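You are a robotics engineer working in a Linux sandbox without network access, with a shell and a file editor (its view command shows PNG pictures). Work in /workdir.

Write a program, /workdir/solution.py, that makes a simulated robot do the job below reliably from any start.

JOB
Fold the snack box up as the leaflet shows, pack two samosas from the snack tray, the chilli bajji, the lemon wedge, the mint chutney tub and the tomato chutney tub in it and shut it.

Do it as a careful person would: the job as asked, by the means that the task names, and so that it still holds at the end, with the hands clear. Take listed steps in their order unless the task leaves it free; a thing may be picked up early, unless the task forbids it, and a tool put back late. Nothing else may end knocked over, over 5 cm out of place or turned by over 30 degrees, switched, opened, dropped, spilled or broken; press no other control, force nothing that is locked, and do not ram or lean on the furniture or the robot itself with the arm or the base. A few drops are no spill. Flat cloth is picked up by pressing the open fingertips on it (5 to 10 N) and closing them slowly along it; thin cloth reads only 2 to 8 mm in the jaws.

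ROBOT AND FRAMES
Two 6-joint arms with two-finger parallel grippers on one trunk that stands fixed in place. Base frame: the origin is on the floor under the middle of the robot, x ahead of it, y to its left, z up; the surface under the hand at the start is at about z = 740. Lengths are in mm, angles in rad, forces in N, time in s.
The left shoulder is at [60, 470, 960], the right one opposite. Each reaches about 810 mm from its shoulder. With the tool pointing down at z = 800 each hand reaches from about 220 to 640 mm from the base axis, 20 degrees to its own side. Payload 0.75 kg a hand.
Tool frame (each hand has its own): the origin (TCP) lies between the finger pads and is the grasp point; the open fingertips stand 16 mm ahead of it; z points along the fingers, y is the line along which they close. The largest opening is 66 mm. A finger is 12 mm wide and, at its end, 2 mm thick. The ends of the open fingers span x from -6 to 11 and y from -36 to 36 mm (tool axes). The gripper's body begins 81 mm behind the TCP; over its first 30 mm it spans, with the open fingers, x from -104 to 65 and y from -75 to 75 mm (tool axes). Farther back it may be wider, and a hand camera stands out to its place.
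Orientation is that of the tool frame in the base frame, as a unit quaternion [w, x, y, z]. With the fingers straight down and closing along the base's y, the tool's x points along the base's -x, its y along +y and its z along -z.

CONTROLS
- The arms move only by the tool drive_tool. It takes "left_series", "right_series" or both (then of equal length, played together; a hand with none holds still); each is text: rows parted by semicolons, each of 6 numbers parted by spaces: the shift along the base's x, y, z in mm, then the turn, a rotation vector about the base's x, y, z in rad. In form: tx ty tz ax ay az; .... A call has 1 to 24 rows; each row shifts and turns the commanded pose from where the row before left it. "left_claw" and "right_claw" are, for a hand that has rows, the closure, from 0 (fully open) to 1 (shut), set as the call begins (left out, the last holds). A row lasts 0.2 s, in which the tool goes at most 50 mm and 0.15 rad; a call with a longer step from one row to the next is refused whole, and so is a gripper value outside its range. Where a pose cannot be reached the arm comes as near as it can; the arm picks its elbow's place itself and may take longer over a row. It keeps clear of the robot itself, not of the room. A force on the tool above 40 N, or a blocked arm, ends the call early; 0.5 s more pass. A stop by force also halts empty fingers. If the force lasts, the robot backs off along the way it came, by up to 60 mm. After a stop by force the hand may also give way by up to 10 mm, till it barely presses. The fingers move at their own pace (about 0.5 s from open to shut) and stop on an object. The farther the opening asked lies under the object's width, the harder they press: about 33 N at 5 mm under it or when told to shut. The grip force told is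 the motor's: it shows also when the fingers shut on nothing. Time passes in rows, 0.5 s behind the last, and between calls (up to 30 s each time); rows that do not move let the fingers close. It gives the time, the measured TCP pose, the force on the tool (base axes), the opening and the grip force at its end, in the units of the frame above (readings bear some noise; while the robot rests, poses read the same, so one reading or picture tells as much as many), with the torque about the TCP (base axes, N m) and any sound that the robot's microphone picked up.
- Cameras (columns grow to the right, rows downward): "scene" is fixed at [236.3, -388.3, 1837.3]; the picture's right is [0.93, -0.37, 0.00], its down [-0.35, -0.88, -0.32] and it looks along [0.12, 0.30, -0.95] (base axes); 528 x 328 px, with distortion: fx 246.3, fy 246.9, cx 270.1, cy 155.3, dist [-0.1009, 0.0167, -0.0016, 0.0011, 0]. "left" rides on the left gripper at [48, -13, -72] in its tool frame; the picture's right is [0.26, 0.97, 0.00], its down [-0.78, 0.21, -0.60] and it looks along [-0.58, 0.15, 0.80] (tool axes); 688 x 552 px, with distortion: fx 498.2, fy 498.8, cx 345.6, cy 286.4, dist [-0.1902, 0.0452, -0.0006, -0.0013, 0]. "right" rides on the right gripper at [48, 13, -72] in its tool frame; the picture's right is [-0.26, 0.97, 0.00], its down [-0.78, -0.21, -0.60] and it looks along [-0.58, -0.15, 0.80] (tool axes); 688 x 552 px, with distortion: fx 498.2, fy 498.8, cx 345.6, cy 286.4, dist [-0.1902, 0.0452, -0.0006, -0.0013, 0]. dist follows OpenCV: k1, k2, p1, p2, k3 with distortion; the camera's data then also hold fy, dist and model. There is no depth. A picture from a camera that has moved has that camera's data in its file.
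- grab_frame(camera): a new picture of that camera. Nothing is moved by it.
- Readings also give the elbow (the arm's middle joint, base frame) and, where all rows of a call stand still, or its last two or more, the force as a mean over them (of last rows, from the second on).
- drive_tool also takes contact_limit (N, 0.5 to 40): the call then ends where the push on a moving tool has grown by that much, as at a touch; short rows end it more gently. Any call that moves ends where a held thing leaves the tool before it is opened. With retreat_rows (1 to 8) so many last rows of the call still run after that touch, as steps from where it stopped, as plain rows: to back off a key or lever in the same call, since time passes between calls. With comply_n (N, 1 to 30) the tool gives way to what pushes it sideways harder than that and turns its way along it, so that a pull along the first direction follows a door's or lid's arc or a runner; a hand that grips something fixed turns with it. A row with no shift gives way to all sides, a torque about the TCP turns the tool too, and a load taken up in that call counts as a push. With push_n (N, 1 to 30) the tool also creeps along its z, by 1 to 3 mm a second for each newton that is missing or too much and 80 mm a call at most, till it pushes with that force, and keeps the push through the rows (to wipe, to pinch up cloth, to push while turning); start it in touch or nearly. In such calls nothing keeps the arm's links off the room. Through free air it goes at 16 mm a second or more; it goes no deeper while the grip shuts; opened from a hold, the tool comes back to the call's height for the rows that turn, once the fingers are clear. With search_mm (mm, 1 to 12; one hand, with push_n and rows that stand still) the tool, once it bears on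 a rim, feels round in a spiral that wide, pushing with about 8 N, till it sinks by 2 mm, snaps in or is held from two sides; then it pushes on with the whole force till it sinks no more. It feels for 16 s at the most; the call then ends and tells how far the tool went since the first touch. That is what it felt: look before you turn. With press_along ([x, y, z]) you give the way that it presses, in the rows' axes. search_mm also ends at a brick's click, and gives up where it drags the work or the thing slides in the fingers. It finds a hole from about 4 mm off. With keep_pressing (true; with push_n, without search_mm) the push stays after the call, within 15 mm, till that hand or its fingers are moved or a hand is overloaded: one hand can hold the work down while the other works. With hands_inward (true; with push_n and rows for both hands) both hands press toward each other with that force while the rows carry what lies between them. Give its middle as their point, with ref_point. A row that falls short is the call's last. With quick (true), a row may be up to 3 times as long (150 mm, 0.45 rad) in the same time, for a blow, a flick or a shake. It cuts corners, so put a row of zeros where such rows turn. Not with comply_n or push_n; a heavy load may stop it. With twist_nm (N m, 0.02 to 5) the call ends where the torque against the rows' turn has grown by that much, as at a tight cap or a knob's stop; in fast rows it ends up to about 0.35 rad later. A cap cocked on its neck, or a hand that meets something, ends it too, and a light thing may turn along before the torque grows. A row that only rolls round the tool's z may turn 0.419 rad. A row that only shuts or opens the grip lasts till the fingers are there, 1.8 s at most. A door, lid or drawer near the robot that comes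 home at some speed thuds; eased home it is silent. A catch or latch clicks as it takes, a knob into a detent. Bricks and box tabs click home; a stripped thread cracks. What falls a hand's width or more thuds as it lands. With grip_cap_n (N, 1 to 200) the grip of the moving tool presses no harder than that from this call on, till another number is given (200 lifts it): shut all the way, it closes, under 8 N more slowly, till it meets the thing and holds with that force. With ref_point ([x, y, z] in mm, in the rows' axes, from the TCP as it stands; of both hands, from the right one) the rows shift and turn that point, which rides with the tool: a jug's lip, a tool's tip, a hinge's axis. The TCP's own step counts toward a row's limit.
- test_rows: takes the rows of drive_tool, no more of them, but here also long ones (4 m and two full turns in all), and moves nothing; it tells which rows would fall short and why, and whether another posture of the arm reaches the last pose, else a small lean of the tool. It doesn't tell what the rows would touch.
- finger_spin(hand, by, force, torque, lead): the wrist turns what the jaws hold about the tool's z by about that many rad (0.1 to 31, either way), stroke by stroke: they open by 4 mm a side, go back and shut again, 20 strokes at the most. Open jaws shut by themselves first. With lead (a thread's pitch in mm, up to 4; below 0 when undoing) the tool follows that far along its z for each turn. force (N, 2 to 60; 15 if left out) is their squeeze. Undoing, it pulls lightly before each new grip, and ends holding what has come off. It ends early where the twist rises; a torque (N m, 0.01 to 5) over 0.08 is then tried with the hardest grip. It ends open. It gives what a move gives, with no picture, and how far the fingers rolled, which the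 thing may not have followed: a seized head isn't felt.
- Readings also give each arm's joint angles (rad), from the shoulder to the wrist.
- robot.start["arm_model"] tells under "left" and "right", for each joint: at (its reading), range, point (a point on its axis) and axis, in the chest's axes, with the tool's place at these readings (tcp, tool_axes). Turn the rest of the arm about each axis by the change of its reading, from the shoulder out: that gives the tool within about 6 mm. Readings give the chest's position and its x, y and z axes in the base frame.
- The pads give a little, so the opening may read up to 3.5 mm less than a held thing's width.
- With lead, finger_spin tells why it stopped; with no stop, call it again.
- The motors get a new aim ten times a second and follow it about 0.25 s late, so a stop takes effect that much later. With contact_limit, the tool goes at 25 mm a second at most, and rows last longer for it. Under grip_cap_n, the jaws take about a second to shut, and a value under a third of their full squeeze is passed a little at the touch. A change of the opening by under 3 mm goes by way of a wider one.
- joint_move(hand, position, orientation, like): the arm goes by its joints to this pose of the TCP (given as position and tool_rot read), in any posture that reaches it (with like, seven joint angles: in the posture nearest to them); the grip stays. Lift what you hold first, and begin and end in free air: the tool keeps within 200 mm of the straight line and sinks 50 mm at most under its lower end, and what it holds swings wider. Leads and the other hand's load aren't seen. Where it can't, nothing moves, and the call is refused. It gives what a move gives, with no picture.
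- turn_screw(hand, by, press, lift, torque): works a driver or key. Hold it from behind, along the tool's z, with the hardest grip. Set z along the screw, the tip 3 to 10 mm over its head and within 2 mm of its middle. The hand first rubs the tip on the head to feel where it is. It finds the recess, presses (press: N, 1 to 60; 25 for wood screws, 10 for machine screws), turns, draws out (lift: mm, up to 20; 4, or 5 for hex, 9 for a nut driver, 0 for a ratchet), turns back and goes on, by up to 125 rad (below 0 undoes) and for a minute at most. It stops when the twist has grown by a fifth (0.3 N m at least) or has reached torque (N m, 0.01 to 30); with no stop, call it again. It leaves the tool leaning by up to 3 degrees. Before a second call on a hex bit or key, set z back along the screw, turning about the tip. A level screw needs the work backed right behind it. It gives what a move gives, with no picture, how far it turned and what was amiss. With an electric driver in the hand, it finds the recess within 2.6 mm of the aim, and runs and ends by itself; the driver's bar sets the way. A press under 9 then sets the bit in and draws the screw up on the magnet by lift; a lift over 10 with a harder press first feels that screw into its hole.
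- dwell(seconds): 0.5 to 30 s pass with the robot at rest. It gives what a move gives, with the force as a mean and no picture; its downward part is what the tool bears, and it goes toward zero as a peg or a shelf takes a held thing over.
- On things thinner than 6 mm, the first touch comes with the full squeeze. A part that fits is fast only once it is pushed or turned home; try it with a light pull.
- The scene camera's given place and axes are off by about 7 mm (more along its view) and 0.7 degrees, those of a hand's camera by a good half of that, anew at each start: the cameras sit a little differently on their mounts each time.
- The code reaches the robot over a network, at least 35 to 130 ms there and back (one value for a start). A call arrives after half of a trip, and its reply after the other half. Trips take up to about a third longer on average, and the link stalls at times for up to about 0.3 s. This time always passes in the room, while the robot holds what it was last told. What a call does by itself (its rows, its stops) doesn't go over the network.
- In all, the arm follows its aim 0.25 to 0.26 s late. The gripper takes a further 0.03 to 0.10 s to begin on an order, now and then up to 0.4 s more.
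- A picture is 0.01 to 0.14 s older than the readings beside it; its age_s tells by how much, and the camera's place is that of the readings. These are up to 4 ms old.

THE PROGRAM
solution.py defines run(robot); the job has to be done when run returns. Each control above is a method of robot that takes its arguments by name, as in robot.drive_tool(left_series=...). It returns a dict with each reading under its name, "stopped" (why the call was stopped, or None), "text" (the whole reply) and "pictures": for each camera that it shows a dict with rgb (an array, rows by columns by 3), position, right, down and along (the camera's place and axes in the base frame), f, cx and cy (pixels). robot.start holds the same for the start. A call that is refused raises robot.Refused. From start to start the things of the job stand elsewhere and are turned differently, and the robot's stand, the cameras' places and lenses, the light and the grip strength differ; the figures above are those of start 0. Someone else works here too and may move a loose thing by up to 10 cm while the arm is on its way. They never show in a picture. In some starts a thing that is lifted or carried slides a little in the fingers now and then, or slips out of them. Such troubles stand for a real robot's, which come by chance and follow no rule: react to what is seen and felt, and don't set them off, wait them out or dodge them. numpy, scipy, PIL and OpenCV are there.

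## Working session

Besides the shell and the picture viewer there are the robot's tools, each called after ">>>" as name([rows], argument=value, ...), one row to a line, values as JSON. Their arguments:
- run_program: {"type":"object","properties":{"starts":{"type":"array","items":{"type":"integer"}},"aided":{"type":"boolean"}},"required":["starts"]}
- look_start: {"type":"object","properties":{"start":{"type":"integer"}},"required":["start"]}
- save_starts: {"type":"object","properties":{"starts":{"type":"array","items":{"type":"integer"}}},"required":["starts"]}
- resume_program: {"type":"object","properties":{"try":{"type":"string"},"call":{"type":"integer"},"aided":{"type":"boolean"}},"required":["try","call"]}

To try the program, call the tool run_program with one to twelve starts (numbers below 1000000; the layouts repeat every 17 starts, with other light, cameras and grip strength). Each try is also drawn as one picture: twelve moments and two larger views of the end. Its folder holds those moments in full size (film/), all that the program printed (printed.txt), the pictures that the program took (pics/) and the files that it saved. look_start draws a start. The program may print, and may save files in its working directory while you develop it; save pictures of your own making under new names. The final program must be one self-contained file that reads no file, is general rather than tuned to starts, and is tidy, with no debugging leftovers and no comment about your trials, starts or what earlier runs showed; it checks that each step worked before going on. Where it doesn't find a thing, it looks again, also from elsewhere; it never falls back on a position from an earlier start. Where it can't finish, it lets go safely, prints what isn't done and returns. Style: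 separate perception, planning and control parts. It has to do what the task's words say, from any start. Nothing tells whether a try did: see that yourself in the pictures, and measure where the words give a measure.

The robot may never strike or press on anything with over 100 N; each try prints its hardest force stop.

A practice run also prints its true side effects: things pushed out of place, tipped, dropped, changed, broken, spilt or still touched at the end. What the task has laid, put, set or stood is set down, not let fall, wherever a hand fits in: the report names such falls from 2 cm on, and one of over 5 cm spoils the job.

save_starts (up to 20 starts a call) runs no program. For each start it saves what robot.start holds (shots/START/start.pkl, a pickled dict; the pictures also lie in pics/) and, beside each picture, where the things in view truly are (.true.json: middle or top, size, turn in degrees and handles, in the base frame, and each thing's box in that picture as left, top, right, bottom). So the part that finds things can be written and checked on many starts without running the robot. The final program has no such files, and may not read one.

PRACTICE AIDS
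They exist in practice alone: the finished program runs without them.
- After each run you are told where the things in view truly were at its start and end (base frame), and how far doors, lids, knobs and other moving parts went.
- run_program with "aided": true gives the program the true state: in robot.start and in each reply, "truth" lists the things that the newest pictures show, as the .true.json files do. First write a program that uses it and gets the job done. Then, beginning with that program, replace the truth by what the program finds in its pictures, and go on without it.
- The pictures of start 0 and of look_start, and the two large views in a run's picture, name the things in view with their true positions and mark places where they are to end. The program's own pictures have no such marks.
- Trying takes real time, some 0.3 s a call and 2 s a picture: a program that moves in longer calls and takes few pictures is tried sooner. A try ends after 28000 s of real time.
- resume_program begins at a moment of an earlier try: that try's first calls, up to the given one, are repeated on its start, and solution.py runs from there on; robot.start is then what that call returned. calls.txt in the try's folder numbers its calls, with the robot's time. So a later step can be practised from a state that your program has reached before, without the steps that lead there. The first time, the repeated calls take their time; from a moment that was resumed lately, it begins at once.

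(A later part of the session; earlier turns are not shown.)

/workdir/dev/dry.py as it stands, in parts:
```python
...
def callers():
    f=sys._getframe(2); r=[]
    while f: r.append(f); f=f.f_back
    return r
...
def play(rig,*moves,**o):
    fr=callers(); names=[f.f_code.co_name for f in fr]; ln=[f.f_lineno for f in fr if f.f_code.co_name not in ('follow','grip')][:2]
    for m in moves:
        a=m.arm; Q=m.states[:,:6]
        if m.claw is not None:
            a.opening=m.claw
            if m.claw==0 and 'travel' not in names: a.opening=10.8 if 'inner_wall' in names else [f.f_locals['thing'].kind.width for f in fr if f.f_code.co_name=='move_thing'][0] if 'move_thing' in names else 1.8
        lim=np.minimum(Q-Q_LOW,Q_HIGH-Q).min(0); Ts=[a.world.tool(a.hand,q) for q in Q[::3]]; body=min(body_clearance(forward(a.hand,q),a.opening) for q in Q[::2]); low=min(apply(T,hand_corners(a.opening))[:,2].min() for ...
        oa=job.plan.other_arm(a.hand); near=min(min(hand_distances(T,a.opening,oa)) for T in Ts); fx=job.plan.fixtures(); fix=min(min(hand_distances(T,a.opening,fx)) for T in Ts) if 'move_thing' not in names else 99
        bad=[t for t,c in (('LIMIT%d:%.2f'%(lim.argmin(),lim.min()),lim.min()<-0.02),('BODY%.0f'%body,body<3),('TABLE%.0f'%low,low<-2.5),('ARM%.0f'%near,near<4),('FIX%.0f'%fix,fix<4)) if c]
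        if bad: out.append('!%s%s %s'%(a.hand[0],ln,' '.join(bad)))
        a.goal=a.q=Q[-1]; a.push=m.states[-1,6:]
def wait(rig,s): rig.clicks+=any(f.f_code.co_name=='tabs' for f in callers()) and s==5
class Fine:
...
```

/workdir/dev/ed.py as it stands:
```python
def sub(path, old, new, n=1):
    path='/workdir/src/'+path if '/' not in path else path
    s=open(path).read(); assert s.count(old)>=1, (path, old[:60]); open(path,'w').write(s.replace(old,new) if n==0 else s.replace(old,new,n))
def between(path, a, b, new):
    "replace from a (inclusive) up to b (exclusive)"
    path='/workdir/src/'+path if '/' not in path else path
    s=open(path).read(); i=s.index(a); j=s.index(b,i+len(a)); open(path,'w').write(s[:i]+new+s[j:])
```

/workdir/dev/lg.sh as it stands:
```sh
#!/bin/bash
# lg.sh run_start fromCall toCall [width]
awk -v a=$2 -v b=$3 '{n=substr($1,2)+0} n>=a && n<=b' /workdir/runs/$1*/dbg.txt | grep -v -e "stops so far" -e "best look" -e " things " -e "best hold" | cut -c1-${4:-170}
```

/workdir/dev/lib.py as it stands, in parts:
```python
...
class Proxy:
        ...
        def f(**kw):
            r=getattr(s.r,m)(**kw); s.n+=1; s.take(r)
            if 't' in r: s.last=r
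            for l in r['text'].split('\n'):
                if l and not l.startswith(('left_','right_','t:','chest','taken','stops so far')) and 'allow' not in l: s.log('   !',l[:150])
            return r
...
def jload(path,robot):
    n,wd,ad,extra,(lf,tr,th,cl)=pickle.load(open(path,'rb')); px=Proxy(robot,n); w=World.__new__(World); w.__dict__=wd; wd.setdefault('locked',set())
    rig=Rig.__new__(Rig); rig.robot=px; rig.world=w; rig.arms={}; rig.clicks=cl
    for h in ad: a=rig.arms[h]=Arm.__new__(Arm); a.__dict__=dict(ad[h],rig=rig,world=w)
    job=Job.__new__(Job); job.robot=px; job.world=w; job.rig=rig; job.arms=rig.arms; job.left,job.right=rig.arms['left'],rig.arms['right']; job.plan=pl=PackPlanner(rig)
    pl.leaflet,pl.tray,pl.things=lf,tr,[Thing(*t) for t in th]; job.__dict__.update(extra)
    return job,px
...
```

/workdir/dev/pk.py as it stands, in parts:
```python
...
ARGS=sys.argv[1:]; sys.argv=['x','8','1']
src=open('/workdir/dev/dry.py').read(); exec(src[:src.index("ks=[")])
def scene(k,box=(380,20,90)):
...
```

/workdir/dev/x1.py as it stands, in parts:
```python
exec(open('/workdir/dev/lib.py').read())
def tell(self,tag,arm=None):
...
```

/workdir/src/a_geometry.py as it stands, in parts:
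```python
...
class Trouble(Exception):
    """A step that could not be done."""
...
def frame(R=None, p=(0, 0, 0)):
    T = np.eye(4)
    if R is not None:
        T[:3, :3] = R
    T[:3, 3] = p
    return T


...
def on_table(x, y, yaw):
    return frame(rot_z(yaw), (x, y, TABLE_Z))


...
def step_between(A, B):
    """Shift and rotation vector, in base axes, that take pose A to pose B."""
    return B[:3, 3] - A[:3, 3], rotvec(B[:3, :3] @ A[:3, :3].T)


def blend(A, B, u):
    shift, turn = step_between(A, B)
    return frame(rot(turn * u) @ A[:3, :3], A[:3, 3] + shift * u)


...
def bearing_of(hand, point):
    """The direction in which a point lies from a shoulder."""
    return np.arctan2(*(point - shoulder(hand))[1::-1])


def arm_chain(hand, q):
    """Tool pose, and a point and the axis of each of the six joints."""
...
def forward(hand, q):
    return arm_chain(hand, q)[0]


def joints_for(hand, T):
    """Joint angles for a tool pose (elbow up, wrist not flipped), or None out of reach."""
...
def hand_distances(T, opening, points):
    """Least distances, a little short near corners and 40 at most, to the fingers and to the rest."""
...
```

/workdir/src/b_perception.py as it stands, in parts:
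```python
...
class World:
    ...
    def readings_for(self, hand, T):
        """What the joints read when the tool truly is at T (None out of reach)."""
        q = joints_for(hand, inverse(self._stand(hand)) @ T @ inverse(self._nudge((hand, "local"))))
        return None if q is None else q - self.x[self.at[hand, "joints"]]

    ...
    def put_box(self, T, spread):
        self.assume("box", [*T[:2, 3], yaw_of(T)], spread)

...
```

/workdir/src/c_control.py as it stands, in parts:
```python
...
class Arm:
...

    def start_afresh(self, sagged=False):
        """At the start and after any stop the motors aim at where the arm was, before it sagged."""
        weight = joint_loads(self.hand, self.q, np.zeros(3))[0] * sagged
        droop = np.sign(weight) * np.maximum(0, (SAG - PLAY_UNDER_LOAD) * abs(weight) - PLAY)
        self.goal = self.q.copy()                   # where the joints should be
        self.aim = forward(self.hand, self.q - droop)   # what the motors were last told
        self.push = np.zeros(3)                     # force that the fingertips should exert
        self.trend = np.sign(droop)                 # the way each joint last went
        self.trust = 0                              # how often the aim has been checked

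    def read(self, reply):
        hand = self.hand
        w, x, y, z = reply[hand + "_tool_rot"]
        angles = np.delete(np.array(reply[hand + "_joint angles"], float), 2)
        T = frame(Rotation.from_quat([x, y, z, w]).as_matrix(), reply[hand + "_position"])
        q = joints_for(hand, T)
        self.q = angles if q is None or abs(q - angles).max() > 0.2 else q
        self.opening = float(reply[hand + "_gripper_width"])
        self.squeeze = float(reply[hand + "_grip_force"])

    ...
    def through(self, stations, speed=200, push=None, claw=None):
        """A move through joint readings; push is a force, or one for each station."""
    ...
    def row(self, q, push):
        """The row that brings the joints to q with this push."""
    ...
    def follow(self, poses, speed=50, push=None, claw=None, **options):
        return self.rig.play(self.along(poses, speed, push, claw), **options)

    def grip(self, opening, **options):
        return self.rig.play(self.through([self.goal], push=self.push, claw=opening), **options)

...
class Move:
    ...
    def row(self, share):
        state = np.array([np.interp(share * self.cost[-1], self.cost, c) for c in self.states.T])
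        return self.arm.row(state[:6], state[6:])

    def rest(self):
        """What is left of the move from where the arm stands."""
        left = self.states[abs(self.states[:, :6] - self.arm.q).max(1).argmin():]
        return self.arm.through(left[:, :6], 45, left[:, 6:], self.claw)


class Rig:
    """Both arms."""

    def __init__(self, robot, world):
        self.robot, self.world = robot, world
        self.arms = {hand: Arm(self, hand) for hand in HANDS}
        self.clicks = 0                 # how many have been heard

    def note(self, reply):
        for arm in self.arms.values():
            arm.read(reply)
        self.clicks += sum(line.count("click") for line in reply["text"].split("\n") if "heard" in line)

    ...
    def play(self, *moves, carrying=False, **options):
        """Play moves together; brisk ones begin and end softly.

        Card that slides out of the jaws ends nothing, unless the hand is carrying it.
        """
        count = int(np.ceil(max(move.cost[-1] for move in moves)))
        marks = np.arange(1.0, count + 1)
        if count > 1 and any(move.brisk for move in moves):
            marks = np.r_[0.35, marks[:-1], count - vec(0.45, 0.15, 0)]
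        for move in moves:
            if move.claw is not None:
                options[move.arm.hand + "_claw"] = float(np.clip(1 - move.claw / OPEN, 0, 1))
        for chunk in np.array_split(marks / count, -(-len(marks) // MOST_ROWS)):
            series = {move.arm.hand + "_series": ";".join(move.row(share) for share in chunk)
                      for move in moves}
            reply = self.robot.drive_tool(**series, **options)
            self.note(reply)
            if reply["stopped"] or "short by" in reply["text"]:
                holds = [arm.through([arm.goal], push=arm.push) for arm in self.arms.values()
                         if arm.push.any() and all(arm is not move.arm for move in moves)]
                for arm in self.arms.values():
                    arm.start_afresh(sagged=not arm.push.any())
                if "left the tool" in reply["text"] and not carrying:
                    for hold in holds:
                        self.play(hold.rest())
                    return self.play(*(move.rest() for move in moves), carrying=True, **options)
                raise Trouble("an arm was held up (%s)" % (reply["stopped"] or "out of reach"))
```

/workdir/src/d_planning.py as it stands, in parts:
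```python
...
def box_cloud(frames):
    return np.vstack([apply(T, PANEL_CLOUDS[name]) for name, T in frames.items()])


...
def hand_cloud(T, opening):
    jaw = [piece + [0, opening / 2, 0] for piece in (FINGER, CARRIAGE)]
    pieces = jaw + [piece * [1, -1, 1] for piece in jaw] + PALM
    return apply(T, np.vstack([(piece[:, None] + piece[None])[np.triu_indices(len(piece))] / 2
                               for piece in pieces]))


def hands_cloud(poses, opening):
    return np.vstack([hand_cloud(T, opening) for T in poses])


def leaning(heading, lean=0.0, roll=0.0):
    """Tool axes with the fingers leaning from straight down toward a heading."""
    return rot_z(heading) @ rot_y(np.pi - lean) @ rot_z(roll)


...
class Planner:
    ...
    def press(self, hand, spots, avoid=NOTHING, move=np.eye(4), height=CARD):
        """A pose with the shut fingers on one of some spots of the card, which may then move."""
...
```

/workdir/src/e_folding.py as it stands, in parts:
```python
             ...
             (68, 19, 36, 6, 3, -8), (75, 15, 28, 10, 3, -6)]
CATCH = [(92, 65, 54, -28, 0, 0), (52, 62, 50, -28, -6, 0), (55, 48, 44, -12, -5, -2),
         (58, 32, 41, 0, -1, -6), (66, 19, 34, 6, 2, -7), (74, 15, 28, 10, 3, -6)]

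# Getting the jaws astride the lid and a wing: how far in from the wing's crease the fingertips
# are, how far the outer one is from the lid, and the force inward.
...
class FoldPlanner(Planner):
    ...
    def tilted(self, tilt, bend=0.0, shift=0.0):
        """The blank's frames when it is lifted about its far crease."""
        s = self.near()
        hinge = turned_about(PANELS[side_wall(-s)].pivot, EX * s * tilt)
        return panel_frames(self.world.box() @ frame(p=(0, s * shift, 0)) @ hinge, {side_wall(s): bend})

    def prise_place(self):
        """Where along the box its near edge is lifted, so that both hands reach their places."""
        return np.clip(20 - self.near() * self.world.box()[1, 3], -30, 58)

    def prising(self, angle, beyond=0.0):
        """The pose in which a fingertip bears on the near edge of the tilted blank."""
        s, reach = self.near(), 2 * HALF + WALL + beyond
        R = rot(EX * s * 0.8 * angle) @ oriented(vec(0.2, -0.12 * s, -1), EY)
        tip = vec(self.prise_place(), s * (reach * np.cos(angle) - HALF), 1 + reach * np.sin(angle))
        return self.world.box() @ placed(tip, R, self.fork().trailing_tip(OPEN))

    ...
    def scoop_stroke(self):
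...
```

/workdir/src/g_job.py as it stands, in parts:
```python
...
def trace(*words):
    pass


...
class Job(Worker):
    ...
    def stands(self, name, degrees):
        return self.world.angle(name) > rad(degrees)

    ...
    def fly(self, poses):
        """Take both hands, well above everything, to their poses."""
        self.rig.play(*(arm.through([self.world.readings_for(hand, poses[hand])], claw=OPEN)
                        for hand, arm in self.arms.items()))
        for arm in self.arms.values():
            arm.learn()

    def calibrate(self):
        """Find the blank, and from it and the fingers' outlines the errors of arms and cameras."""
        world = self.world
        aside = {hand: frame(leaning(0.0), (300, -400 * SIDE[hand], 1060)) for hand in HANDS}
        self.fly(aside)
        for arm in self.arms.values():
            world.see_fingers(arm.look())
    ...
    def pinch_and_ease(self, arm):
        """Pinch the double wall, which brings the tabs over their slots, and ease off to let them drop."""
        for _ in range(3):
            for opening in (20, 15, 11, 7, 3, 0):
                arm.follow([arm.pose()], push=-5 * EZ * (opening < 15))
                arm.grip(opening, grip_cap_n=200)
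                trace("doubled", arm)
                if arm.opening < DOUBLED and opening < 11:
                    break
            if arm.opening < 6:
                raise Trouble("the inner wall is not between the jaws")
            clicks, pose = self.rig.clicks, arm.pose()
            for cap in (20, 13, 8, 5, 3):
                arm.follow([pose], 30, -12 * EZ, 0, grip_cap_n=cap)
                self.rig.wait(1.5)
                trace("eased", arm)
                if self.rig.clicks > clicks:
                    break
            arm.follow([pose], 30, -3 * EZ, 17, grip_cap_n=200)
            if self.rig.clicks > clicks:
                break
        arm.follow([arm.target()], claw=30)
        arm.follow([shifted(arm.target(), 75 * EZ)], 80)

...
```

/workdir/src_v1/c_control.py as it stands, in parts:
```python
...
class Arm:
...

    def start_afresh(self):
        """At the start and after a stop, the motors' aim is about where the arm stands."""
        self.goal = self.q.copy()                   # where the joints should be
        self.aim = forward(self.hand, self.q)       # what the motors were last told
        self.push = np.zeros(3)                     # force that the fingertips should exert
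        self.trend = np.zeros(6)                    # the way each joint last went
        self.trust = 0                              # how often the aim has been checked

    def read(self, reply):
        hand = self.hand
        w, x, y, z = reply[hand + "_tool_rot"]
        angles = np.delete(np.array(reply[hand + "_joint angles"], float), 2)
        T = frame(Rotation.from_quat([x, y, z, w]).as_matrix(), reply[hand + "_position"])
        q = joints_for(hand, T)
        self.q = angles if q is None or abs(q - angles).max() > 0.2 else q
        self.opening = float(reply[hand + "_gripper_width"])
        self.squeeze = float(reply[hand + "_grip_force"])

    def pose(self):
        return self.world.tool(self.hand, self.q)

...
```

```bash
cd /workdir; cat > /tmp/e.py <<'E'
exec(open('dev/ed.py').read())
between('e_folding.py','CATCH = [','# Getting the jaws astride the lid','''CATCH = [(90, 63, 56, -35, 0, 0), (53, 62, 56, -35, -4, 0), (55, 47, 46, -20, -4, -2),
         (58, 32, 42, -4, -1, -6), (66, 19, 34, 6, 2, -7), (74, 15, 28, 10, 3, -6)]

''')
sub('g_job.py','''            for cap in (20, 13, 8, 5, 3):
                arm.follow([pose], 30, -12 * EZ, 0, grip_cap_n=cap)
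                self.rig.wait(1.5)
                trace("eased", arm)
                if self.rig.clicks > clicks:
                    break
            arm.follow([pose], 30, -3 * EZ, 17, grip_cap_n=200)
''','''            for opening, cap in ((0, 20), (0, 13), (0, 8), (0, 4), (arm.opening - 1, 200), (arm.opening + 2.2, 200)):
                arm.follow([pose], 30, -12 * EZ, opening, grip_cap_n=cap)
                self.rig.wait(1.5)
                trace("eased", arm)
                if self.rig.clicks > clicks:
                    break
            arm.follow([pose], 30, -3 * EZ, 17, grip_cap_n=200)
''')
between('c_control.py','    def start_afresh(self','    def read(self','''    def start_afresh(self):
        self.goal = self.q.copy()                   # where the joints should be
        self.aim = forward(self.hand, self.q)       # what the motors were last told
        self.push = np.zeros(3)                     # force that the fingertips should exert
        self.trend = np.zeros(6)                    # the way each joint last went
        self.trust = 0                              # how often the aim has been checked

    def take_up(self, q, push):
        """After a stop the motors aim at wherever the arm then was: give them a known aim again."""
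        self.row(q, push)
        x, y, z, w = Rotation.from_matrix(self.aim[:3, :3]).as_quat()
        with suppress(self.rig.robot.Refused):
            reply = self.rig.robot.joint_move(hand=self.hand, position=self.aim[:3, 3].tolist(),
                                              orientation=[w, x, y, z], like=np.insert(q, 2, 0).tolist())
            self.rig.note(reply)
            if not reply["stopped"]:
                return
        self.start_afresh()

''')
between('c_control.py','    def rest(self):','class Rig','''    def rest(self):
        """What is left of the move from where the arm stands."""
        left = self.states[abs(self.states[:, :6] - self.arm.q).max(1).argmin():]
        self.arm.take_up(self.arm.q, left[0, 6:])
        return self.arm.through(left[:, :6], 45, left[:, 6:], self.claw)


''')
s=open('src/c_control.py').read(); i=s.index('                holds = [arm.through')
s=s[:i]+'''                for arm in self.arms.values():
                    if all(arm is not move.arm for move in moves):
                        arm.take_up(arm.goal, arm.push)
                if "left the tool" in reply["text"] and not carrying:
                    return self.play(*(move.rest() for move in moves), carrying=True, **options)
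                for move in moves:
                    move.arm.take_up(move.arm.q, np.zeros(3))
                raise Trouble("an arm was held up (%s)" % (reply["stopped"] or "out of reach"))
'''
open('src/c_control.py','w').write(s)
sub('dev/dry.py',"10.8 if 'inner_wall' in names","10.8 if 'inner_wall' in names")
sub('dev/dry.py',"def wait(rig,s): rig.clicks+=any(f.f_code.co_name=='tabs' for f in callers()) and s==5","def wait(rig,s): rig.clicks+=2*any(f.f_code.co_name=='pinch_and_ease' for f in callers())")
E
python3 /tmp/e.py; dev/lg.sh 052_start0 60 112 170; cat src/d_planning.py | sed -n 1,230p
```

```text
[60] best make room for the work room 9 cost 0.25
[60] bring [430.  20.] 90.0
[62] hold l [49.  0.  5.] lag [ 0.6 -0.4 -1. ] ex [-0. -0. -7.] w 0.3 sq 25
[64] hold r [-252.    2.    4.] lag [ 2.3 -1.7  0.3] ex [ 2. -1. -6.] w 0.0 sq 26
[65] dragged l [48. 19.  5.] lag [-1.   1.1 -1.1] ex [-2.  1. -8.] w 0.3 sq 25
[67] dragged r [-248.  -40.    4.] lag [1.1 1.3 0.3] ex [ 0. -1. -3.] w 0.0 sq 26
[72] look l 189/191 at 436 21 84 err 0.6 1.4 0.3 lid=2 | 
[75] look r 131/141 at 436 21 84 err 0.5 1.3 0.3  | 
[76] best make room for the work room 9 cost 0.00
[78] hold l [  26. -113.    5.] lag [ 1.  -0.6 -1.5] ex [  0.  -0. -25.] w 0.0 sq 25
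[80] look r 65/65 at 436 23 84 err 2.2 2.0 0.3  | 
[83]    ! right hand out of reach, approached as far as the arm can: row 3 (row 3: the arm would meet the other arm; short by 4.0 mm and 0.017 rad)
[83] TROUBLE an arm was held up (out of reach)
[84]    ! left hand out of reach, approached as far as the arm can: row 1 (row 1: the arm would meet the other arm; short by 22.0 mm and 0.035 rad)
[92] look l 195/197 at 413 44 87 err 2.2 1.6 0.1  | 
[95] look r 143/151 at 413 44 87 err 1.6 1.7 0.1  | Lwing=1
[96] best make room for the work room 9 cost 0.25
[96] bring [430.  20.] 90.0
[98] hold l [50.  1.  5.] lag [ 0.2 -1.2 -1. ] ex [-0. -1. -7.] w 0.0 sq 24
[100] hold r [-251.    2.    3.] lag [ 1.  -1.9  0.8] ex [ 1. -1. -6.] w 0.1 sq 25
[101] dragged l [ 26. -18.   5.] lag [ 0.9  1.8 -1.5] ex [-1. -0. -6.] w 0.0 sq 24
[103] dragged r [-276.  -32.    3.] lag [3.2 1.2 1.1] ex [-2. -0. -4.] w 0.1 sq 25
[108] look l 186/189 at 432 22 89 err 0.9 1.6 1.1  | 
[111] look r 139/146 at 431 22 89 err 0.8 1.9 1.0  | 
[112] best make room for the work room 9 cost 0.00


# ======================================================================================
# Planning
# ======================================================================================

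TAPER = rad(5.6)                # the fingers' inner faces recede from the tips by this angle


def _panel_cloud(outline):
    rim = [np.linspace(a, b, int(np.linalg.norm(b - a) / 7) + 2)[:-1]
           for a, b in zip(outline, np.roll(outline, -1, 0))]
    low, high = outline.min(0), outline.max(0)
    grid = np.mgrid[low[0] + 7:high[0]:14, low[1] + 7:high[1]:14].reshape(2, -1).T
    flat = np.vstack(rim + [grid[inside_polygon(grid, outline)]])
    return np.c_[flat, np.full(len(flat), CARD / 2)]


PANEL_CLOUDS = {name: _panel_cloud(panel.outline) for name, panel in PANELS.items()}


def box_cloud(frames):
    return np.vstack([apply(T, PANEL_CLOUDS[name]) for name, T in frames.items()])


def tray_cloud(T):
    rim = _panel_cloud(block((-0.5, 0.5), (-0.5, 0.5), [0])[[0, 1, 3, 2], :2] * TRAY[:2])[:, :2]
    rim = rim[(abs(rim) > TRAY[:2] / 2 - 1).any(1)]
    return apply(T, np.c_[rim, np.full(len(rim), TRAY[2])])


def leaflet_cloud(T):
    x, y = np.meshgrid(np.linspace(0, LEAFLET[0], 15), np.linspace(-0.5, 0.5, 15) * LEAFLET[1])
    z = LEAFLET[2] * (1 - abs(2 * x / LEAFLET[0] - 1))
    return apply(T, np.stack([x, y, z], -1).reshape(-1, 3))


def hand_cloud(T, opening):
    jaw = [piece + [0, opening / 2, 0] for piece in (FINGER, CARRIAGE)]
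    pieces = jaw + [piece * [1, -1, 1] for piece in jaw] + PALM
    return apply(T, np.vstack([(piece[:, None] + piece[None])[np.triu_indices(len(piece))] / 2
                               for piece in pieces]))


def hands_cloud(poses, opening):
    return np.vstack([hand_cloud(T, opening) for T in poses])


def leaning(heading, lean=0.0, roll=0.0):
    """Tool axes with the fingers leaning from straight down toward a heading."""
    return rot_z(heading) @ rot_y(np.pi - lean) @ rot_z(roll)


def placed(point, R, own=TIP):
    """The pose that puts a point of the tool at a point in the room."""
    return frame(R, point - R @ own)


def drawn_back(T, distance):
    return shifted(T, -distance * T[:3, 2])


def crease_frame(frames, name, along=0.0):
    """A frame on a panel's crease: x along it, y out along the panel, z the way it folds."""
    panel = PANELS[name]
    return frames[name] @ frame(np.array([panel.axis, panel.out, EZ]).T,
                                panel.pivot + panel.axis * along)


def width_of(name, along):
    """How far a panel reaches from a point on its crease."""
    panel = PANELS[name]
    out = np.arange(0.1, 200, 0.2)
    line = panel.pivot + panel.axis * along + out[:, None] * panel.out
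    return out[inside_polygon(line[:, :2], panel.outline)].max()


def kept_angle(deepest):
    """The angle that a crease springs back to after a fold this deep was held a while."""
    return max(0.0, min(deepest - rad(17), 0.63 * deepest - rad(5)))


def crease_moment(angle, kept):
    """The moment, in N mm, that a long crease takes on the way up from where it rests."""
    most = np.interp(angle, rad([17, 36, 60, 90]), [520, 380, 240, 170])
    return most * np.clip((angle - kept) / (rad(17) + 0.55 * kept), 0, 1)


class Bite:
    """A way to have a flap between the jaws.

    The leading finger's tip bears on the flap near its crease and the trailing finger on its
    free edge, so that turning the hand bends the crease without pushing the box away.
    """

    def __init__(self, name, along, lead, slant, flip, gap=8.0, sway=np.eye(3)):
        self.name, self.along, self.lead, self.slant, self.flip = name, along, lead, slant, flip
        self.sway = sway                # a small lean of the hand that a pinch at the tips allows
        self.width, self.gap = width_of(name, along), gap
        self.opening = ((self.width - gap) * np.sin(lead - TAPER) + CARD * np.cos(lead))

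    def crease(self, frames):
        return crease_frame(frames, self.name, self.along)

    def axes(self, lead, slant=None):
        across = vec(0, -np.sin(lead), np.cos(lead))
        return (rot(across * (self.slant if slant is None else slant))
                @ oriented(-vec(0, np.cos(lead), np.sin(lead)), across * self.flip))

    def trailing_tip(self, opening):
        return TIP - [0, self.flip * opening / 2, 0]

    def holding(self, frames, opening=None, clear=0.0):
        """The pose with the flap in the jaws; if they are wider, the trailing finger stays."""
        R = self.axes(self.lead)
        tip = vec(0, self.gap, CARD / 2) - self.flip * R[:, 1] * (self.opening + clear)
        return self.crease(frames) @ placed(tip, R, self.trailing_tip(opening or self.opening))

    def pinching(self, frames):
        """The pose with the flap between the shut jaws."""
        crease = self.crease(frames)
        return placed(apply(crease, [0, self.gap, 0]), self.sway @ crease[:3, :3] @ self.axes(0.0))

    def pushing(self, frames, lead, overlap, clear=0.0):
        """The pose in which the open jaws' trailing finger bears on the flap from outside."""
        slope = max(0.0, lead - TAPER)
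        R = self.axes(lead)
        tip = vec(0, self.width - overlap * np.cos(slope), -CARD / 2 - overlap * np.sin(slope))
        return self.crease(frames) @ placed(tip - self.flip * R[:, 1] * clear, R,
                                            self.trailing_tip(OPEN))


def closest(cloud, points):
    return cKDTree(cloud).query(points)[0].min(initial=np.inf)


def best(choices, room, enough, what):
    """Of (cost, choice) pairs, the choice that has most room, up to enough, for its cost."""
    top, chosen = 0.0, None
    for cost, choice in sorted(choices, key=lambda pair: pair[0]):
        if enough / (1 + cost) <= top:
            break
        score = min(room(choice), enough) / (1 + cost)
        if score > top:
            top, chosen = score, choice
            note = score * (1 + cost), cost  # trace
    if chosen is None:
        raise Trouble("found no way to " + what)
    trace("best", what, "room %.0f cost %.2f" % note)
    return chosen


class Planner:
    """Judges poses and finds ways between them."""

    def __init__(self, rig):
        self.rig, self.world = rig, rig.world
        self.leaflet = self.tray = None
        self.things = []                            # the food and the tubs

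    def fixtures(self, but=()):
        """Points on all that stands on the table besides the box."""
        clouds = [thing.cloud() for thing in self.things if thing not in but]
        clouds += [] if self.leaflet is None else [leaflet_cloud(self.leaflet)]
        clouds += [] if self.tray is None else [tray_cloud(self.tray)]
        return np.vstack([NOTHING] + clouds)

    def standing_card(self, above=10.0):
        card = box_cloud(self.world.frames())
        return card[card[:, 2] > TABLE_Z + above]

    def other_arm(self, hand):
        arm = self.rig.arms[OTHER[hand]]
        _, joints, _ = arm_chain(arm.hand, arm.goal)
        forearm = np.linspace(joints[2], joints[3], 8)[:, None] + 35 * np.vstack([np.eye(3), -np.eye(3)])
        return np.vstack([hand_cloud(arm.target(), arm.opening), forearm.reshape(-1, 3)])

    def everything(self, hand, but=()):
        return np.vstack([box_cloud(self.world.frames()), self.fixtures(but), self.other_arm(hand)])

    def box_way(self, *values):
        """A vector given in the box's axes."""
        return self.world.box()[:3, :3] @ values

    def room(self, hand, poses, opening, avoid=NOTHING, touch=NOTHING):
        """The least room, in mm, along these poses: to the joints' limits and to things.

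        The whole hand has to keep off the points in avoid, all but the fingers off those in touch.
        """
        least, before = 60.0, None
        for T in poses:
            q = self.world.readings_for(hand, T)
            if q is None or (before is not None and abs(q - before).max() > 1.6):
                return -100.0
            before = q
            least = min(least, 120 * np.minimum(q - Q_LOW, Q_HIGH - q).min(),
                        2 * body_clearance(forward(hand, q), opening),
                        apply(T, np.vstack(PALM))[:, 2].min() - TABLE_Z)
            if least < -10:
                break
            least = min(least, *hand_distances(T, opening, avoid), 2 * hand_distances(T, opening, touch)[1])
        return least

    # ---- ways through free air -------------------------------------------------------

    def _raised(self, hand, T, height):
        inward = unit((shoulder(hand) - T[:3, 3]) * [1, 1, 0])
        for share in (0, 0.4, 0.8, 1.3):
            q = self.world.readings_for(hand, shifted(T, height * (EZ + share * inward)))
            if q is not None and (q > Q_LOW).all() and (q < Q_HIGH).all():
                return q
        return None

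    def _exits(self, hand, T):
        """Ways out from a pose, back along the fingers and up: their lengths and stations."""
        yield 0, []
        for back, height in ((0, 50), (0, 110), (70, 0), (0, 180), (70, 130), (0, 260)):
            stations = [self._raised(hand, drawn_back(T, back), h) for h in sorted({0, height})
                        if h or back]
            if all(q is not None for q in stations):
                yield back + height, stations

    def route(self, arm, T, opening):
        """Joint stations that take the hand to a pose through free air."""
        hand, points = arm.hand, self.everything(arm.hand)
        end = self.world.readings_for(hand, T)
        if end is None:
            raise Trouble("a pose is out of the %s arm's reach" % hand)

        def clearance(q):
```

```bash
cd /workdir; sed -n 230,314p src/d_planning.py; dev/lg.sh 052_start0 112 125 170; sed -n 76,86p runs/052_start0/calls.txt | tr '\n' ';'; grep -n "best hold" runs/052_start0/dbg.txt | head -8
```

```text
        def clearance(q):
            pose = self.world.tool(hand, q)
            return min(min(*hand_distances(pose, w, points),
                           apply(pose, hand_corners(w))[:, 2].min() - TABLE_Z,
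                           3 * body_clearance(forward(hand, q), w)) for w in {arm.opening, opening})

        def spare(stations, to_beat):
            path = np.vstack([np.linspace(a, b, int(abs(b - a).max() / 0.06) + 2)[1:]
                              for a, b in zip([arm.goal] + stations, stations)])
            off = [abs(path - q).max(1) * 60 + gap - 2 for q, gap in ends]
            least = np.inf
            for q, a, b in zip(path, *off):
                least = min(least, clearance(q) - min(20, a, b))
                if least < to_beat:
                    break
            return least

        ends = [(q, clearance(q)) for q in (arm.goal, end)]
        top = (-np.inf, None)
        for (_, out), (_, back) in sorted(product(self._exits(hand, arm.target()), self._exits(hand, T)),
                                          key=lambda pair: pair[0][0] + pair[1][0]):
            stations = out + back[::-1] + [end]
            top = max(top, (spare(stations, top[0]), stations), key=lambda pair: pair[0])
            if top[0] >= 0:
                break
        if top[0] < -14:
            raise Trouble("found no free way for the %s hand" % hand)
        return top[1]

    # ---- looking and holding ---------------------------------------------------------

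    def view(self, hand, point, bearing, height):
        """A pose, fingers about down, from which the camera sees a point toward a bearing."""
        mount, points = self.world.mount(hand), self.everything(hand)

        def choices():
            for turn, lean, higher in product(rad([0, 15, -15, 30, -30, 50, -50]),
                                              rad([0, 15, -15, 30]), (0, 60)):
                R = leaning(bearing + turn + SIDE[hand] * 0.26, lean)
                sight = R @ mount[:3, :3] @ unit([0, -0.15, 1])
                eye = point + sight * (height + higher) / sight[2]
                yield abs(turn) + abs(lean) + higher / 100, placed(eye, R, mount[:3, 3])

        return best(choices(), lambda T: self.room(hand, [T], OPEN, points) - 10, 15, "look at the work")

    def press(self, hand, spots, avoid=NOTHING, move=np.eye(4), height=CARD):
        """A pose with the shut fingers on one of some spots of the card, which may then move."""
        avoid = np.vstack([avoid, self.fixtures(), self.standing_card(height + 7), self.other_arm(hand)])

        def choices():
            for rank, spot in enumerate(spots):
                point = apply(self.world.box(), np.r_[spot, height + 1])
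                for turn, lean, roll in product(rad([0, 25, -25, 45, -45]), rad([15, 23, 31, 39]),
                                                rad(range(-135, 181, 45))):
                    yield (0.13 * rank + 0.45 * lean + 0.045 * abs(roll) + 0.02 * abs(turn),
                           placed(point, leaning(bearing_of(hand, point) + turn, lean, roll)))

        return best(choices(), lambda T: self.room(hand, [T, move @ T], 0, avoid) - 4, 20,
                    "hold the box down")

    def wall_pinch(self, hand, places, depth, avoid=NOTHING, move=np.eye(4)):
        """Poses that pinch the near wall at one of some places: as it stands, and held upright."""
        sign, frames = self.near(), self.world.frames()
        stances = frames, self.world.frames(**{side_wall(sign): rad(92)})
        card, fixed = box_cloud(frames), np.vstack([self.fixtures(), self.other_arm(hand)])
        walls = box_cloud({name: T for name, T in frames.items() if name not in ("floor", side_wall(sign))})
        walls = walls[walls[:, 2] > TABLE_Z + 12]

        def choices():
            for (rank, x), slant, flip in product(enumerate(places), rad(range(-40, 41, 10)), (1, -1)):
                bite = Bite(side_wall(sign), x * sign, 0.0, slant, flip, depth)
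                yield 0.12 * rank + 0.4 * slant ** 2, [bite.pinching(frames) for frames in stances]

        def room(poses):
            first, held = poses
            way_in = [drawn_back(first, 45), first]
            return min(self.room(hand, way_in, 20, fixed, card),
                       2.5 * min(min(hand_distances(T, 20, walls)) for T in way_in),
                       self.room(hand, [held, drawn_back(held, 45), move @ held], 10, np.vstack([fixed, avoid])))

        return best(choices(), room, 26, "take hold of the box")

    def near(self):
        """The sign of the box's side that faces the robot."""
        return 1 if self.world.box()[1, 0] > 0 else -1
[112] best make room for the work room 9 cost 0.00
[114] hold l [  26. -114.    5.] lag [ 0.3  0.1 -1.2] ex [ -0.   0. -24.] w 0.0 sq 22
[116] look r 65/65 at 431 22 89 err 1.1 2.0 1.0  | 
[119] prised r [ -2.  70. 125.] lag [-0.3  0.5  2.7] ex [-5. -5.  2.] w 66.3 sq 1
[123] edge r [-44. 121.  26.] lag [-0.6 -0.1 -0.3] ex [ 0. -0. -0.] w 65.6 sq 0
76 145.1 s drive_tool;77 149.1 s drive_tool;78 152.5 s drive_tool;79 156.6 s drive_tool;80 156.7 s grab_frame;81 158.4 s drive_tool;82 160.4 s drive_tool;83 161.7 s drive_tool;84 162.5 s drive_tool;85 163.2 s drive_tool;86 164.0 s drive_tool;31:[44] best hold the box down room 20 cost 0.12
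33:[46] best hold the box down room 20 cost 0.13
43:[60] best hold the box down room 20 cost 0.12
45:[62] best hold the box down room 20 cost 0.13
54:[76] best hold the box down room 3 cost 0.31
66:[96] best hold the box down room 20 cost 0.12
68:[98] best hold the box down room 20 cost 0.13
77:[112] best hold the box down room 8 cost 0.32
```

```bash
cd /workdir; cat > /tmp/t.py <<'E'
exec(open('/workdir/dev/lib.py').read())
class R: Refused=KeyError; start=pickle.load(open('/workdir/shots/0/start.pkl','rb'))
os.chdir('/tmp')
job,px=jload('/workdir/runs/052_start0/s02.pkl',R()); plan=job.plan; w=job.world
def seg(a,b,c,d):
    u=np.linspace(a,b,25); v=np.linspace(c,d,25); return np.linalg.norm(u[:,None]-v[None],axis=2).min()
for place in ((436,21,84),(431,22,89)):
    w.put_box(on_table(*place[:2],rad(place[2])),[1,1,.01]); s=1
    for h,a in job.arms.items(): a.goal=a.q=w.readings_for(h,frame(leaning(0.0),(320,-400*SIDE[h],1000)))
    raised = box_cloud(plan.tilted(rad(36))); way = [plan.prising(PRISE_ANGLE)] + plan.scoop_stroke()[0][-1:]
    T=plan.press('left',[(plan.prise_place() + ahead, -114 * s) for ahead in (15, 28)],np.vstack([raised[raised[:, 2] > TABLE_Z + 14], hands_cloud(way, OPEN)]))
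    ql=w.readings_for('left',T); _,L,_=arm_chain('left',ql); print('left tcp',T[:3,3],'z',T[:3,2],'x',T[:3,0],'elbow',L[2],'wrist',L[3])
    for P in [plan.prising(a) for a in rad([0,5,10,20,35])]+plan.scoop_stroke()[0]:
        q=w.readings_for('right',P); _,Rr,_=arm_chain('right',q)
        print(P[:3,3],'wrist',Rr[3],'elbow',Rr[2],'hand-hand %.0f %.0f'%hand_distances(T,0,hand_cloud(P,OPEN)),'fore-fore %.0f'%seg(L[2],L[3],Rr[2],Rr[3]),'Lfore-Rhand %.0f'%seg(L[2],L[3],Rr[3],P[:3,3]),'Lhand-Rfore %.0f'%seg(T[:3,3],L[3],Rr[2],Rr[3]),'axes %.0f'%seg(T[:3,3],L[3],Rr[3],P[:3,3]))
E
python3 /tmp/t.py
```

```text
left tcp [549.9  37.9 760. ] z [ 0.3 -0.3 -0.9] x [-0.7  0.6 -0.4] elbow [ 278.5  275.  1048.6] wrist [488.3  87.8 944.2]
[322.6  31.5 761. ] wrist [291.8  -0.5 957.6] elbow [ 177.7 -231.6 1111.3] hand-hand 40 40 fore-fore 198 Lfore-Rhand 195 Lhand-Rfore 216 axes 208
[324.8  31.2 779.9] wrist [307.6  -2.2 977.7] elbow [ 183.1 -237.4 1116.1] hand-hand 40 40 fore-fore 188 Lfore-Rhand 183 Lhand-Rfore 205 axes 195
[328.7  30.8 798.5] wrist [325.1  -4.1 996.6] elbow [ 189.5 -242.4 1118.2] hand-hand 40 40 fore-fore 179 Lfore-Rhand 171 Lhand-Rfore 194 axes 181
[341.4  29.5 834.3] wrist [ 364.8   -8.3 1030.1] elbow [ 206.  -248.9 1113. ] hand-hand 40 32 fore-fore 170 Lfore-Rhand 149 Lhand-Rfore 179 axes 156
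[371.8  26.3 882.7] wrist [ 434.1  -16.  1067.7] elbow [ 243.3 -247.5 1062.4] hand-hand 40 17 fore-fore 170 Lfore-Rhand 120 Lhand-Rfore 170 axes 121
[306.6  -7.1 768.4] wrist [238.2   3.8 959.3] elbow [ 150.5 -229.6 1126.2] hand-hand 40 40 fore-fore 231 Lfore-Rhand 230 Lhand-Rfore 264 axes 237
[315.7  -8.1 768.2] wrist [237.5   3.9 955.4] elbow [ 150.5 -228.3 1124.3] hand-hand 40 40 fore-fore 232 Lfore-Rhand 231 Lhand-Rfore 265 axes 229
[316.   -8.1 796.8] wrist [215.8   6.  973.6] elbow [ 137.6 -233.  1137.3] hand-hand 40 40 fore-fore 244 Lfore-Rhand 233 Lhand-Rfore 286 axes 222
[326.5 -10.6 844.1] wrist [188.4 -10.2 994.1] elbow [ 121.6 -249.2 1162.6] hand-hand 40 40 fore-fore 273 Lfore-Rhand 214 Lhand-Rfore 319 axes 204
[349.5 -15.9 878.9] wrist [ 205.2  -49.  1017.5] elbow [ 125.4 -280.4 1191. ] hand-hand 40 40 fore-fore 292 Lfore-Rhand 185 Lhand-Rfore 323 axes 180
[364.8 -17.5 898.1] wrist [ 220.5  -50.6 1036.8] elbow [ 129.6 -288.1 1196. ] hand-hand 40 40 fore-fore 286 Lfore-Rhand 169 Lhand-Rfore 315 axes 166
left tcp [544.2  48.8 760. ] z [ 0.2 -0.4 -0.9] x [-0.4  0.8 -0.4] elbow [ 289.7  290.5 1052.9] wrist [510.  118.4 944.1]
[317.1  21.5 761. ] wrist [289.8 -12.6 957.6] elbow [ 176.8 -237.5 1120.9] hand-hand 40 40 fore-fore 240 Lfore-Rhand 237 Lhand-Rfore 257 axes 227
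[319.3  21.5 779.9] wrist [305.7 -12.9 977.7] elbow [ 182.  -243.1 1125. ] hand-hand 40 40 fore-fore 229 Lfore-Rhand 225 Lhand-Rfore 245 axes 222
[323.2  21.4 798.5] wrist [323.3 -13.2 996.6] elbow [ 188.2 -247.6 1126.4] hand-hand 40 40 fore-fore 220 Lfore-Rhand 213 Lhand-Rfore 234 axes 216
[336.   21.2 834.3] wrist [ 363.1  -14.  1030.1] elbow [ 204.6 -252.5 1119.4] hand-hand 40 40 fore-fore 206 Lfore-Rhand 191 Lhand-Rfore 216 axes 196
[366.5  20.7 882.7] wrist [ 432.6  -15.7 1067.7] elbow [ 242.4 -247.6 1064.3] hand-hand 40 37 fore-fore 196 Lfore-Rhand 160 Lhand-Rfore 198 axes 162
[304.6 -17.3 768.4] wrist [236.1 -11.9 959.2] elbow [ 149.5 -237.3 1137.3] hand-hand 40 40 fore-fore 274 Lfore-Rhand 272 Lhand-Rfore 304 axes 247
[313.7 -17.5 768.2] wrist [235.4 -11.9 955.4] elbow [ 149.6 -236.  1135.5] hand-hand 40 40 fore-fore 275 Lfore-Rhand 272 Lhand-Rfore 304 axes 239
[314.  -17.5 796.8] wrist [213.5 -11.7 973.6] elbow [ 136.3 -242.2 1149.4] hand-hand 40 40 fore-fore 286 Lfore-Rhand 273 Lhand-Rfore 325 axes 237
[324.6 -19.1 844.1] wrist [187.6 -30.1 994.1] elbow [ 120.8 -260.4 1174.4] hand-hand 40 40 fore-fore 316 Lfore-Rhand 251 Lhand-Rfore 358 axes 227
[348.  -22.3 878.9] wrist [ 207.8  -67.5 1017.5] elbow [ 125.6 -291.3 1199.5] hand-hand 40 40 fore-fore 333 Lfore-Rhand 224 Lhand-Rfore 362 axes 209
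[363.4 -22.6 898.1] wrist [ 223.2  -67.8 1036.8] elbow [ 129.5 -298.7 1203.8] hand-hand 40 40 fore-fore 326 Lfore-Rhand 208 Lhand-Rfore 354 axes 198
```

```bash
cd /workdir; sed -n 113,121p runs/052_start0/calls.txt | tr '\n' ';'; echo; grep -n "^\[8[0-6]\]" runs/052_start0/dbg.txt | cut -c1-260; grep -n "" runs/052_start0/calls.txt | sed -n 80,84p
```

```text
113 238.6 s drive_tool;114 242.0 s drive_tool;115 246.0 s drive_tool;116 246.1 s grab_frame;117 248.0 s drive_tool;118 250.0 s drive_tool;119 255.4 s drive_tool;120 258.0 s dwell;121 261.2 s drive_tool;
56:[80] look r 65/65 at 436 23 84 err 2.2 2.0 0.3  | 
57:[83]    ! right hand out of reach, approached as far as the arm can: row 3 (row 3: the arm would meet the other arm; short by 4.0 mm and 0.017 rad)
58:[83] TROUBLE an arm was held up (out of reach)
59:[84]    ! left hand out of reach, approached as far as the arm can: row 1 (row 1: the arm would meet the other arm; short by 22.0 mm and 0.035 rad)
80:80 156.7 s grab_frame
81:81 158.4 s drive_tool
82:82 160.4 s drive_tool
83:83 161.7 s drive_tool
84:84 162.5 s drive_tool
```

```bash
cd /workdir; sed -i 's/^os.chdir/trace=lambda *a:print(*a)\nos.chdir/' /tmp/t.py; python3 /tmp/t.py | grep -e best -e left; ls runs/052_start0/film | head -20; python3 - <<'E'
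import cv2,glob,numpy as np
a=cv2.imread('/workdir/runs/052_start0/080.jpg'); b=cv2.imread('/workdir/runs/052_start0/116.jpg'); cv2.imwrite('/workdir/v/a.png',cv2.resize(np.hstack([a,b]),None,fx=.7,fy=.7))
E
```

```text
best hold the box down room 3 cost 0.31
left tcp [549.9  37.9 760. ] z [ 0.3 -0.3 -0.9] x [-0.7  0.6 -0.4] elbow [ 278.5  275.  1048.6] wrist [488.3  87.8 944.2]
best hold the box down room 9 cost 0.32
left tcp [544.2  48.8 760. ] z [ 0.2 -0.4 -0.9] x [-0.4  0.8 -0.4] elbow [ 289.7  290.5 1052.9] wrist [510.  118.4 944.1]
00_0s.png
01_32s.png
02_69s.png
03_112s.png
04_166s.png
05_235s.png
06_376s.png
07_520s.png
08_683s.png
09_768s.png
10_871s.png
11_1017s.png
```

View /workdir/v/a.png

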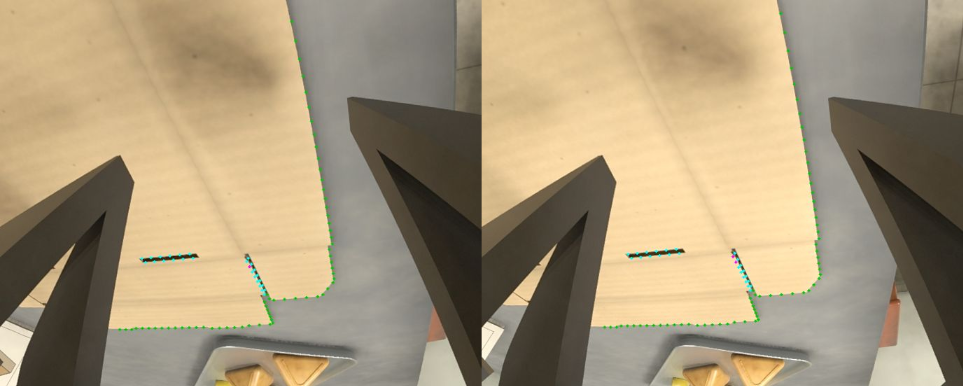

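```bash
cd /workdir; cat > solution.py <<'E'
exec(open('/workdir/dev/lib.py').read())
import re
def run(robot):
    px=Proxy(robot); px.log=lambda *a:None; job=Job(px); rng=np.random.default_rng(1); data=[]; f=open('texts.txt','w')
    def go(arm,T,claw=None):
        job.rig.play(arm.through([joints_for(arm.hand,T)],claw=claw))
        x,y,z,w=Rotation.from_matrix(T[:3,:3]).as_quat(); job.rig.note(robot.joint_move(hand=arm.hand,position=T[:3,3].tolist(),orientation=[w,x,y,z],like=np.insert(arm.q,2,0).tolist())); arm.aim=T
    R0=frame(leaning(0.6),(330,-260,930)); go(job.right,R0,66)
    for k in range(10):
        p=vec(rng.uniform(400,470),rng.uniform(40,100),900); L=frame(leaning(bearing_of('left',p)+rng.uniform(-.6,.6),rng.uniform(.1,.6),rng.uniform(-2.2,2.2)),p); wl=(0,66)[k%2]
        go(job.left,L,wl); wr=(66,66,0,0)[k%4]; job.right.grip(wr); go(job.right,R0,wr); n=0
        while n<45:
            a=rng.uniform(rad(150),rad(320)); d=vec(np.cos(a),np.sin(a),rng.uniform(-.15,.35)); e=p+rng.normal(0,25,3)+vec(0,0,rng.uniform(-10,60)); s=e+d*250
            Rm=leaning(bearing_of('right',e)+rng.uniform(-1,1),rng.uniform(0,.7),rng.uniform(-2.4,2.4)); S=frame(Rm,s); E=frame(Rm,e)
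            qs=[joints_for('right',blend(S,E,u)) for u in (0,.3,.6,.9)]+[joints_for('right',blend(R0,S,u)) for u in (.3,.6)]
            if any(q is None or (q<Q_LOW+.05).any() or (q>Q_HIGH-.05).any() for q in qs) or min(hand_distances(S,wr,hand_cloud(L,wl)))<35: continue
            n+=1; rows=';'.join(' '.join('%.5f'%v for v in np.concatenate(step_between(A,B))) for A,B in ((R0,S),(S,E)))
            try: r=robot.test_rows(right_series=rows); t=r['text']
            except robot.Refused as ex: t='refused %s'%ex
            print(k,t.replace('\n',' | ')[:300],file=f,flush=True); data.append((L,job.left.q.copy(),wl,S,E,wr,t))
        pickle.dump(data,open('arm.pkl','wb'))
E
```

```text
(no output)
```

>>> run_program(starts=[8], aided=true)

```text
start 8: the program ran to its end; ended at 126 s after 503 calls; force stops 0; side effects: none; picture: runs/058_start8/film.png
truly, at the start (base frame, mm): snack box middle [422.0, 31.0, 741.0], turned 177.0 degrees; samosa middle [569.0, 425.0, 762.0], turned 92.0 degrees; snack box inside top [422.0, 29.0, 743.0], turned 177.0 degrees; samosa middle [505.0, 446.0, 762.0], turned 152.0 degrees; chilli bajji middle [412.0, 405.0, 756.0], turned -178.0 degrees; lemon wedge middle [405.0, 462.0, 755.0], turned -168.0 degrees; mint chutney tub middle [642.0, -427.0, 755.0], turned 151.0 degrees; tomato chutney tub middle [315.0, -388.0, 755.0], turned 179.0 degrees; snack box right back ear middle [295.0, -83.0, 741.0], turned to 0.0 degrees (shut 90.0, open 0.0); snack box back wall middle [415.0, -90.0, 741.0], turned to -0.0 degrees (shut 90.0, open 0.0); snack box right lid wing middle [298.0, -203.0, 741.0], turned to 0.0 degrees (shut 90.0, open 0.0); snack box lid middle [409.0, -205.0, 741.0], turned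 to 0.0 degrees (shut 90.0, open 0.0); snack box right side middle [301.0, 37.0, 741.0], turned to 0.0 degrees (shut 90.0, open 0.0); snack box left back ear middle [536.0, -96.0, 741.0], turned to 0.0 degrees (shut 90.0, open 0.0); snack box left lid wing middle [520.0, -214.0, 741.0], turned to 0.0 degrees (shut 90.0, open 0.0); snack box left side middle [542.0, 24.0, 741.0], turned to 0.0 degrees (shut 90.0, open 0.0)
truly, at the end (base frame, mm): snack box middle [422.0, 31.0, 741.0], turned 177.0 degrees; samosa middle [569.0, 425.0, 762.0], turned 92.0 degrees; snack box inside top [422.0, 29.0, 743.0], turned 177.0 degrees; samosa middle [505.0, 446.0, 762.0], turned 152.0 degrees; chilli bajji middle [412.0, 405.0, 756.0], turned -178.0 degrees; lemon wedge middle [405.0, 462.0, 755.0], turned -168.0 degrees; mint chutney tub middle [642.0, -427.0, 755.0], turned 151.0 degrees; tomato chutney tub middle [315.0, -388.0, 755.0], turned 179.0 degrees; snack box front wall middle [428.0, 151.0, 741.0], turned to -0.0 degrees (shut 90.0, open 0.0); snack box wall top middle [430.0, 179.0, 741.0], turned to -0.0 degrees (shut 90.0, open 0.0); snack box left side middle [542.0, 24.0, 741.0], turned to 0.0 degrees (shut 90.0, open 0.0); snack box left front ear middle [549.0, 147.0, 741.0], turned to -0.0 degrees (shut 90.0, open 0.0); snack box inner wall middle [431.0, 206.0, 741.0], turned to 0.0 degrees (shut 90.0, open 0.0); snack box right lid wing middle [298.0, -203.0, 741.0], turned to 0.0 degrees (shut 90.0, open 0.0); snack box lid flap middle [403.0, -316.0, 741.0], turned to 0.0 degrees (shut 90.0, open 0.0); snack box right side middle [301.0, 37.0, 741.0], turned to 0.0 degrees (shut 90.0, open 0.0)
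truly, parts that move: snack box right back ear turns from 90 (shut) to 0 (open) degrees: 0 at the start, 0 to 0 on the way, 0 at the end; snack box back wall turns from 90 (shut) to 0 (open) degrees: -0 at the start, -0 to -0 on the way, -0 at the end; snack box right lid wing turns from 90 (shut) to 0 (open) degrees: 0 at the start, 0 to 0 on the way, 0 at the end; snack box lid turns from 90 (shut) to 0 (open) degrees: 0 at the start, 0 to 0 on the way, 0 at the end; snack box right side turns from 90 (shut) to 0 (open) degrees: 0 at the start, 0 to 0 on the way, 0 at the end; snack box left back ear turns from 90 (shut) to 0 (open) degrees: 0 at the start, 0 to 0 on the way, 0 at the end; snack box left lid wing turns from 90 (shut) to 0 (open) degrees: 0 at the start, 0 to 0 on the way, 0 at the end; snack box left side turns from 90 (shut) to 0 (open) degrees: 0 at the start, 0 to 0 on the way, 0 at the end
```

```bash
cd /workdir; head -8 runs/058_start8/texts.txt; wc -l runs/058_start8/texts.txt
```

```text
0 right hand would fall short: row 2 (row 2: joint 2 at its end (1 is at the shoulder); short by 4.0 mm and 0.0 rad; no clear posture reaches the last pose from here; it does with the tool turned by [0.157, -0.157, -0.122] rad about the base axes)
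0 every row is in reach
0 every row is in reach
0 right hand would fall short: row 2 (row 2: the arm is stretched; short by 19.0 mm and 0.0 rad; no clear posture reaches the last pose from here; it does with the tool turned by [0.506, 0.0, 0.14] rad about the base axes)
0 right hand would fall short: row 2 (row 2: the arm is stretched; short by 23.0 mm and 0.0 rad; no clear posture reaches the last pose from here; it does with the tool turned by [0.524, -0.052, 0.052] rad about the base axes)
0 right hand would fall short: row 2 (row 2: the arm is stretched; short by 8.0 mm and 0.0 rad; no clear posture reaches the last pose from here; it does with the tool turned by [0.506, -0.105, 0.017] rad about the base axes)
0 every row is in reach
0 every row is in reach
450 runs/058_start8/texts.txt
```

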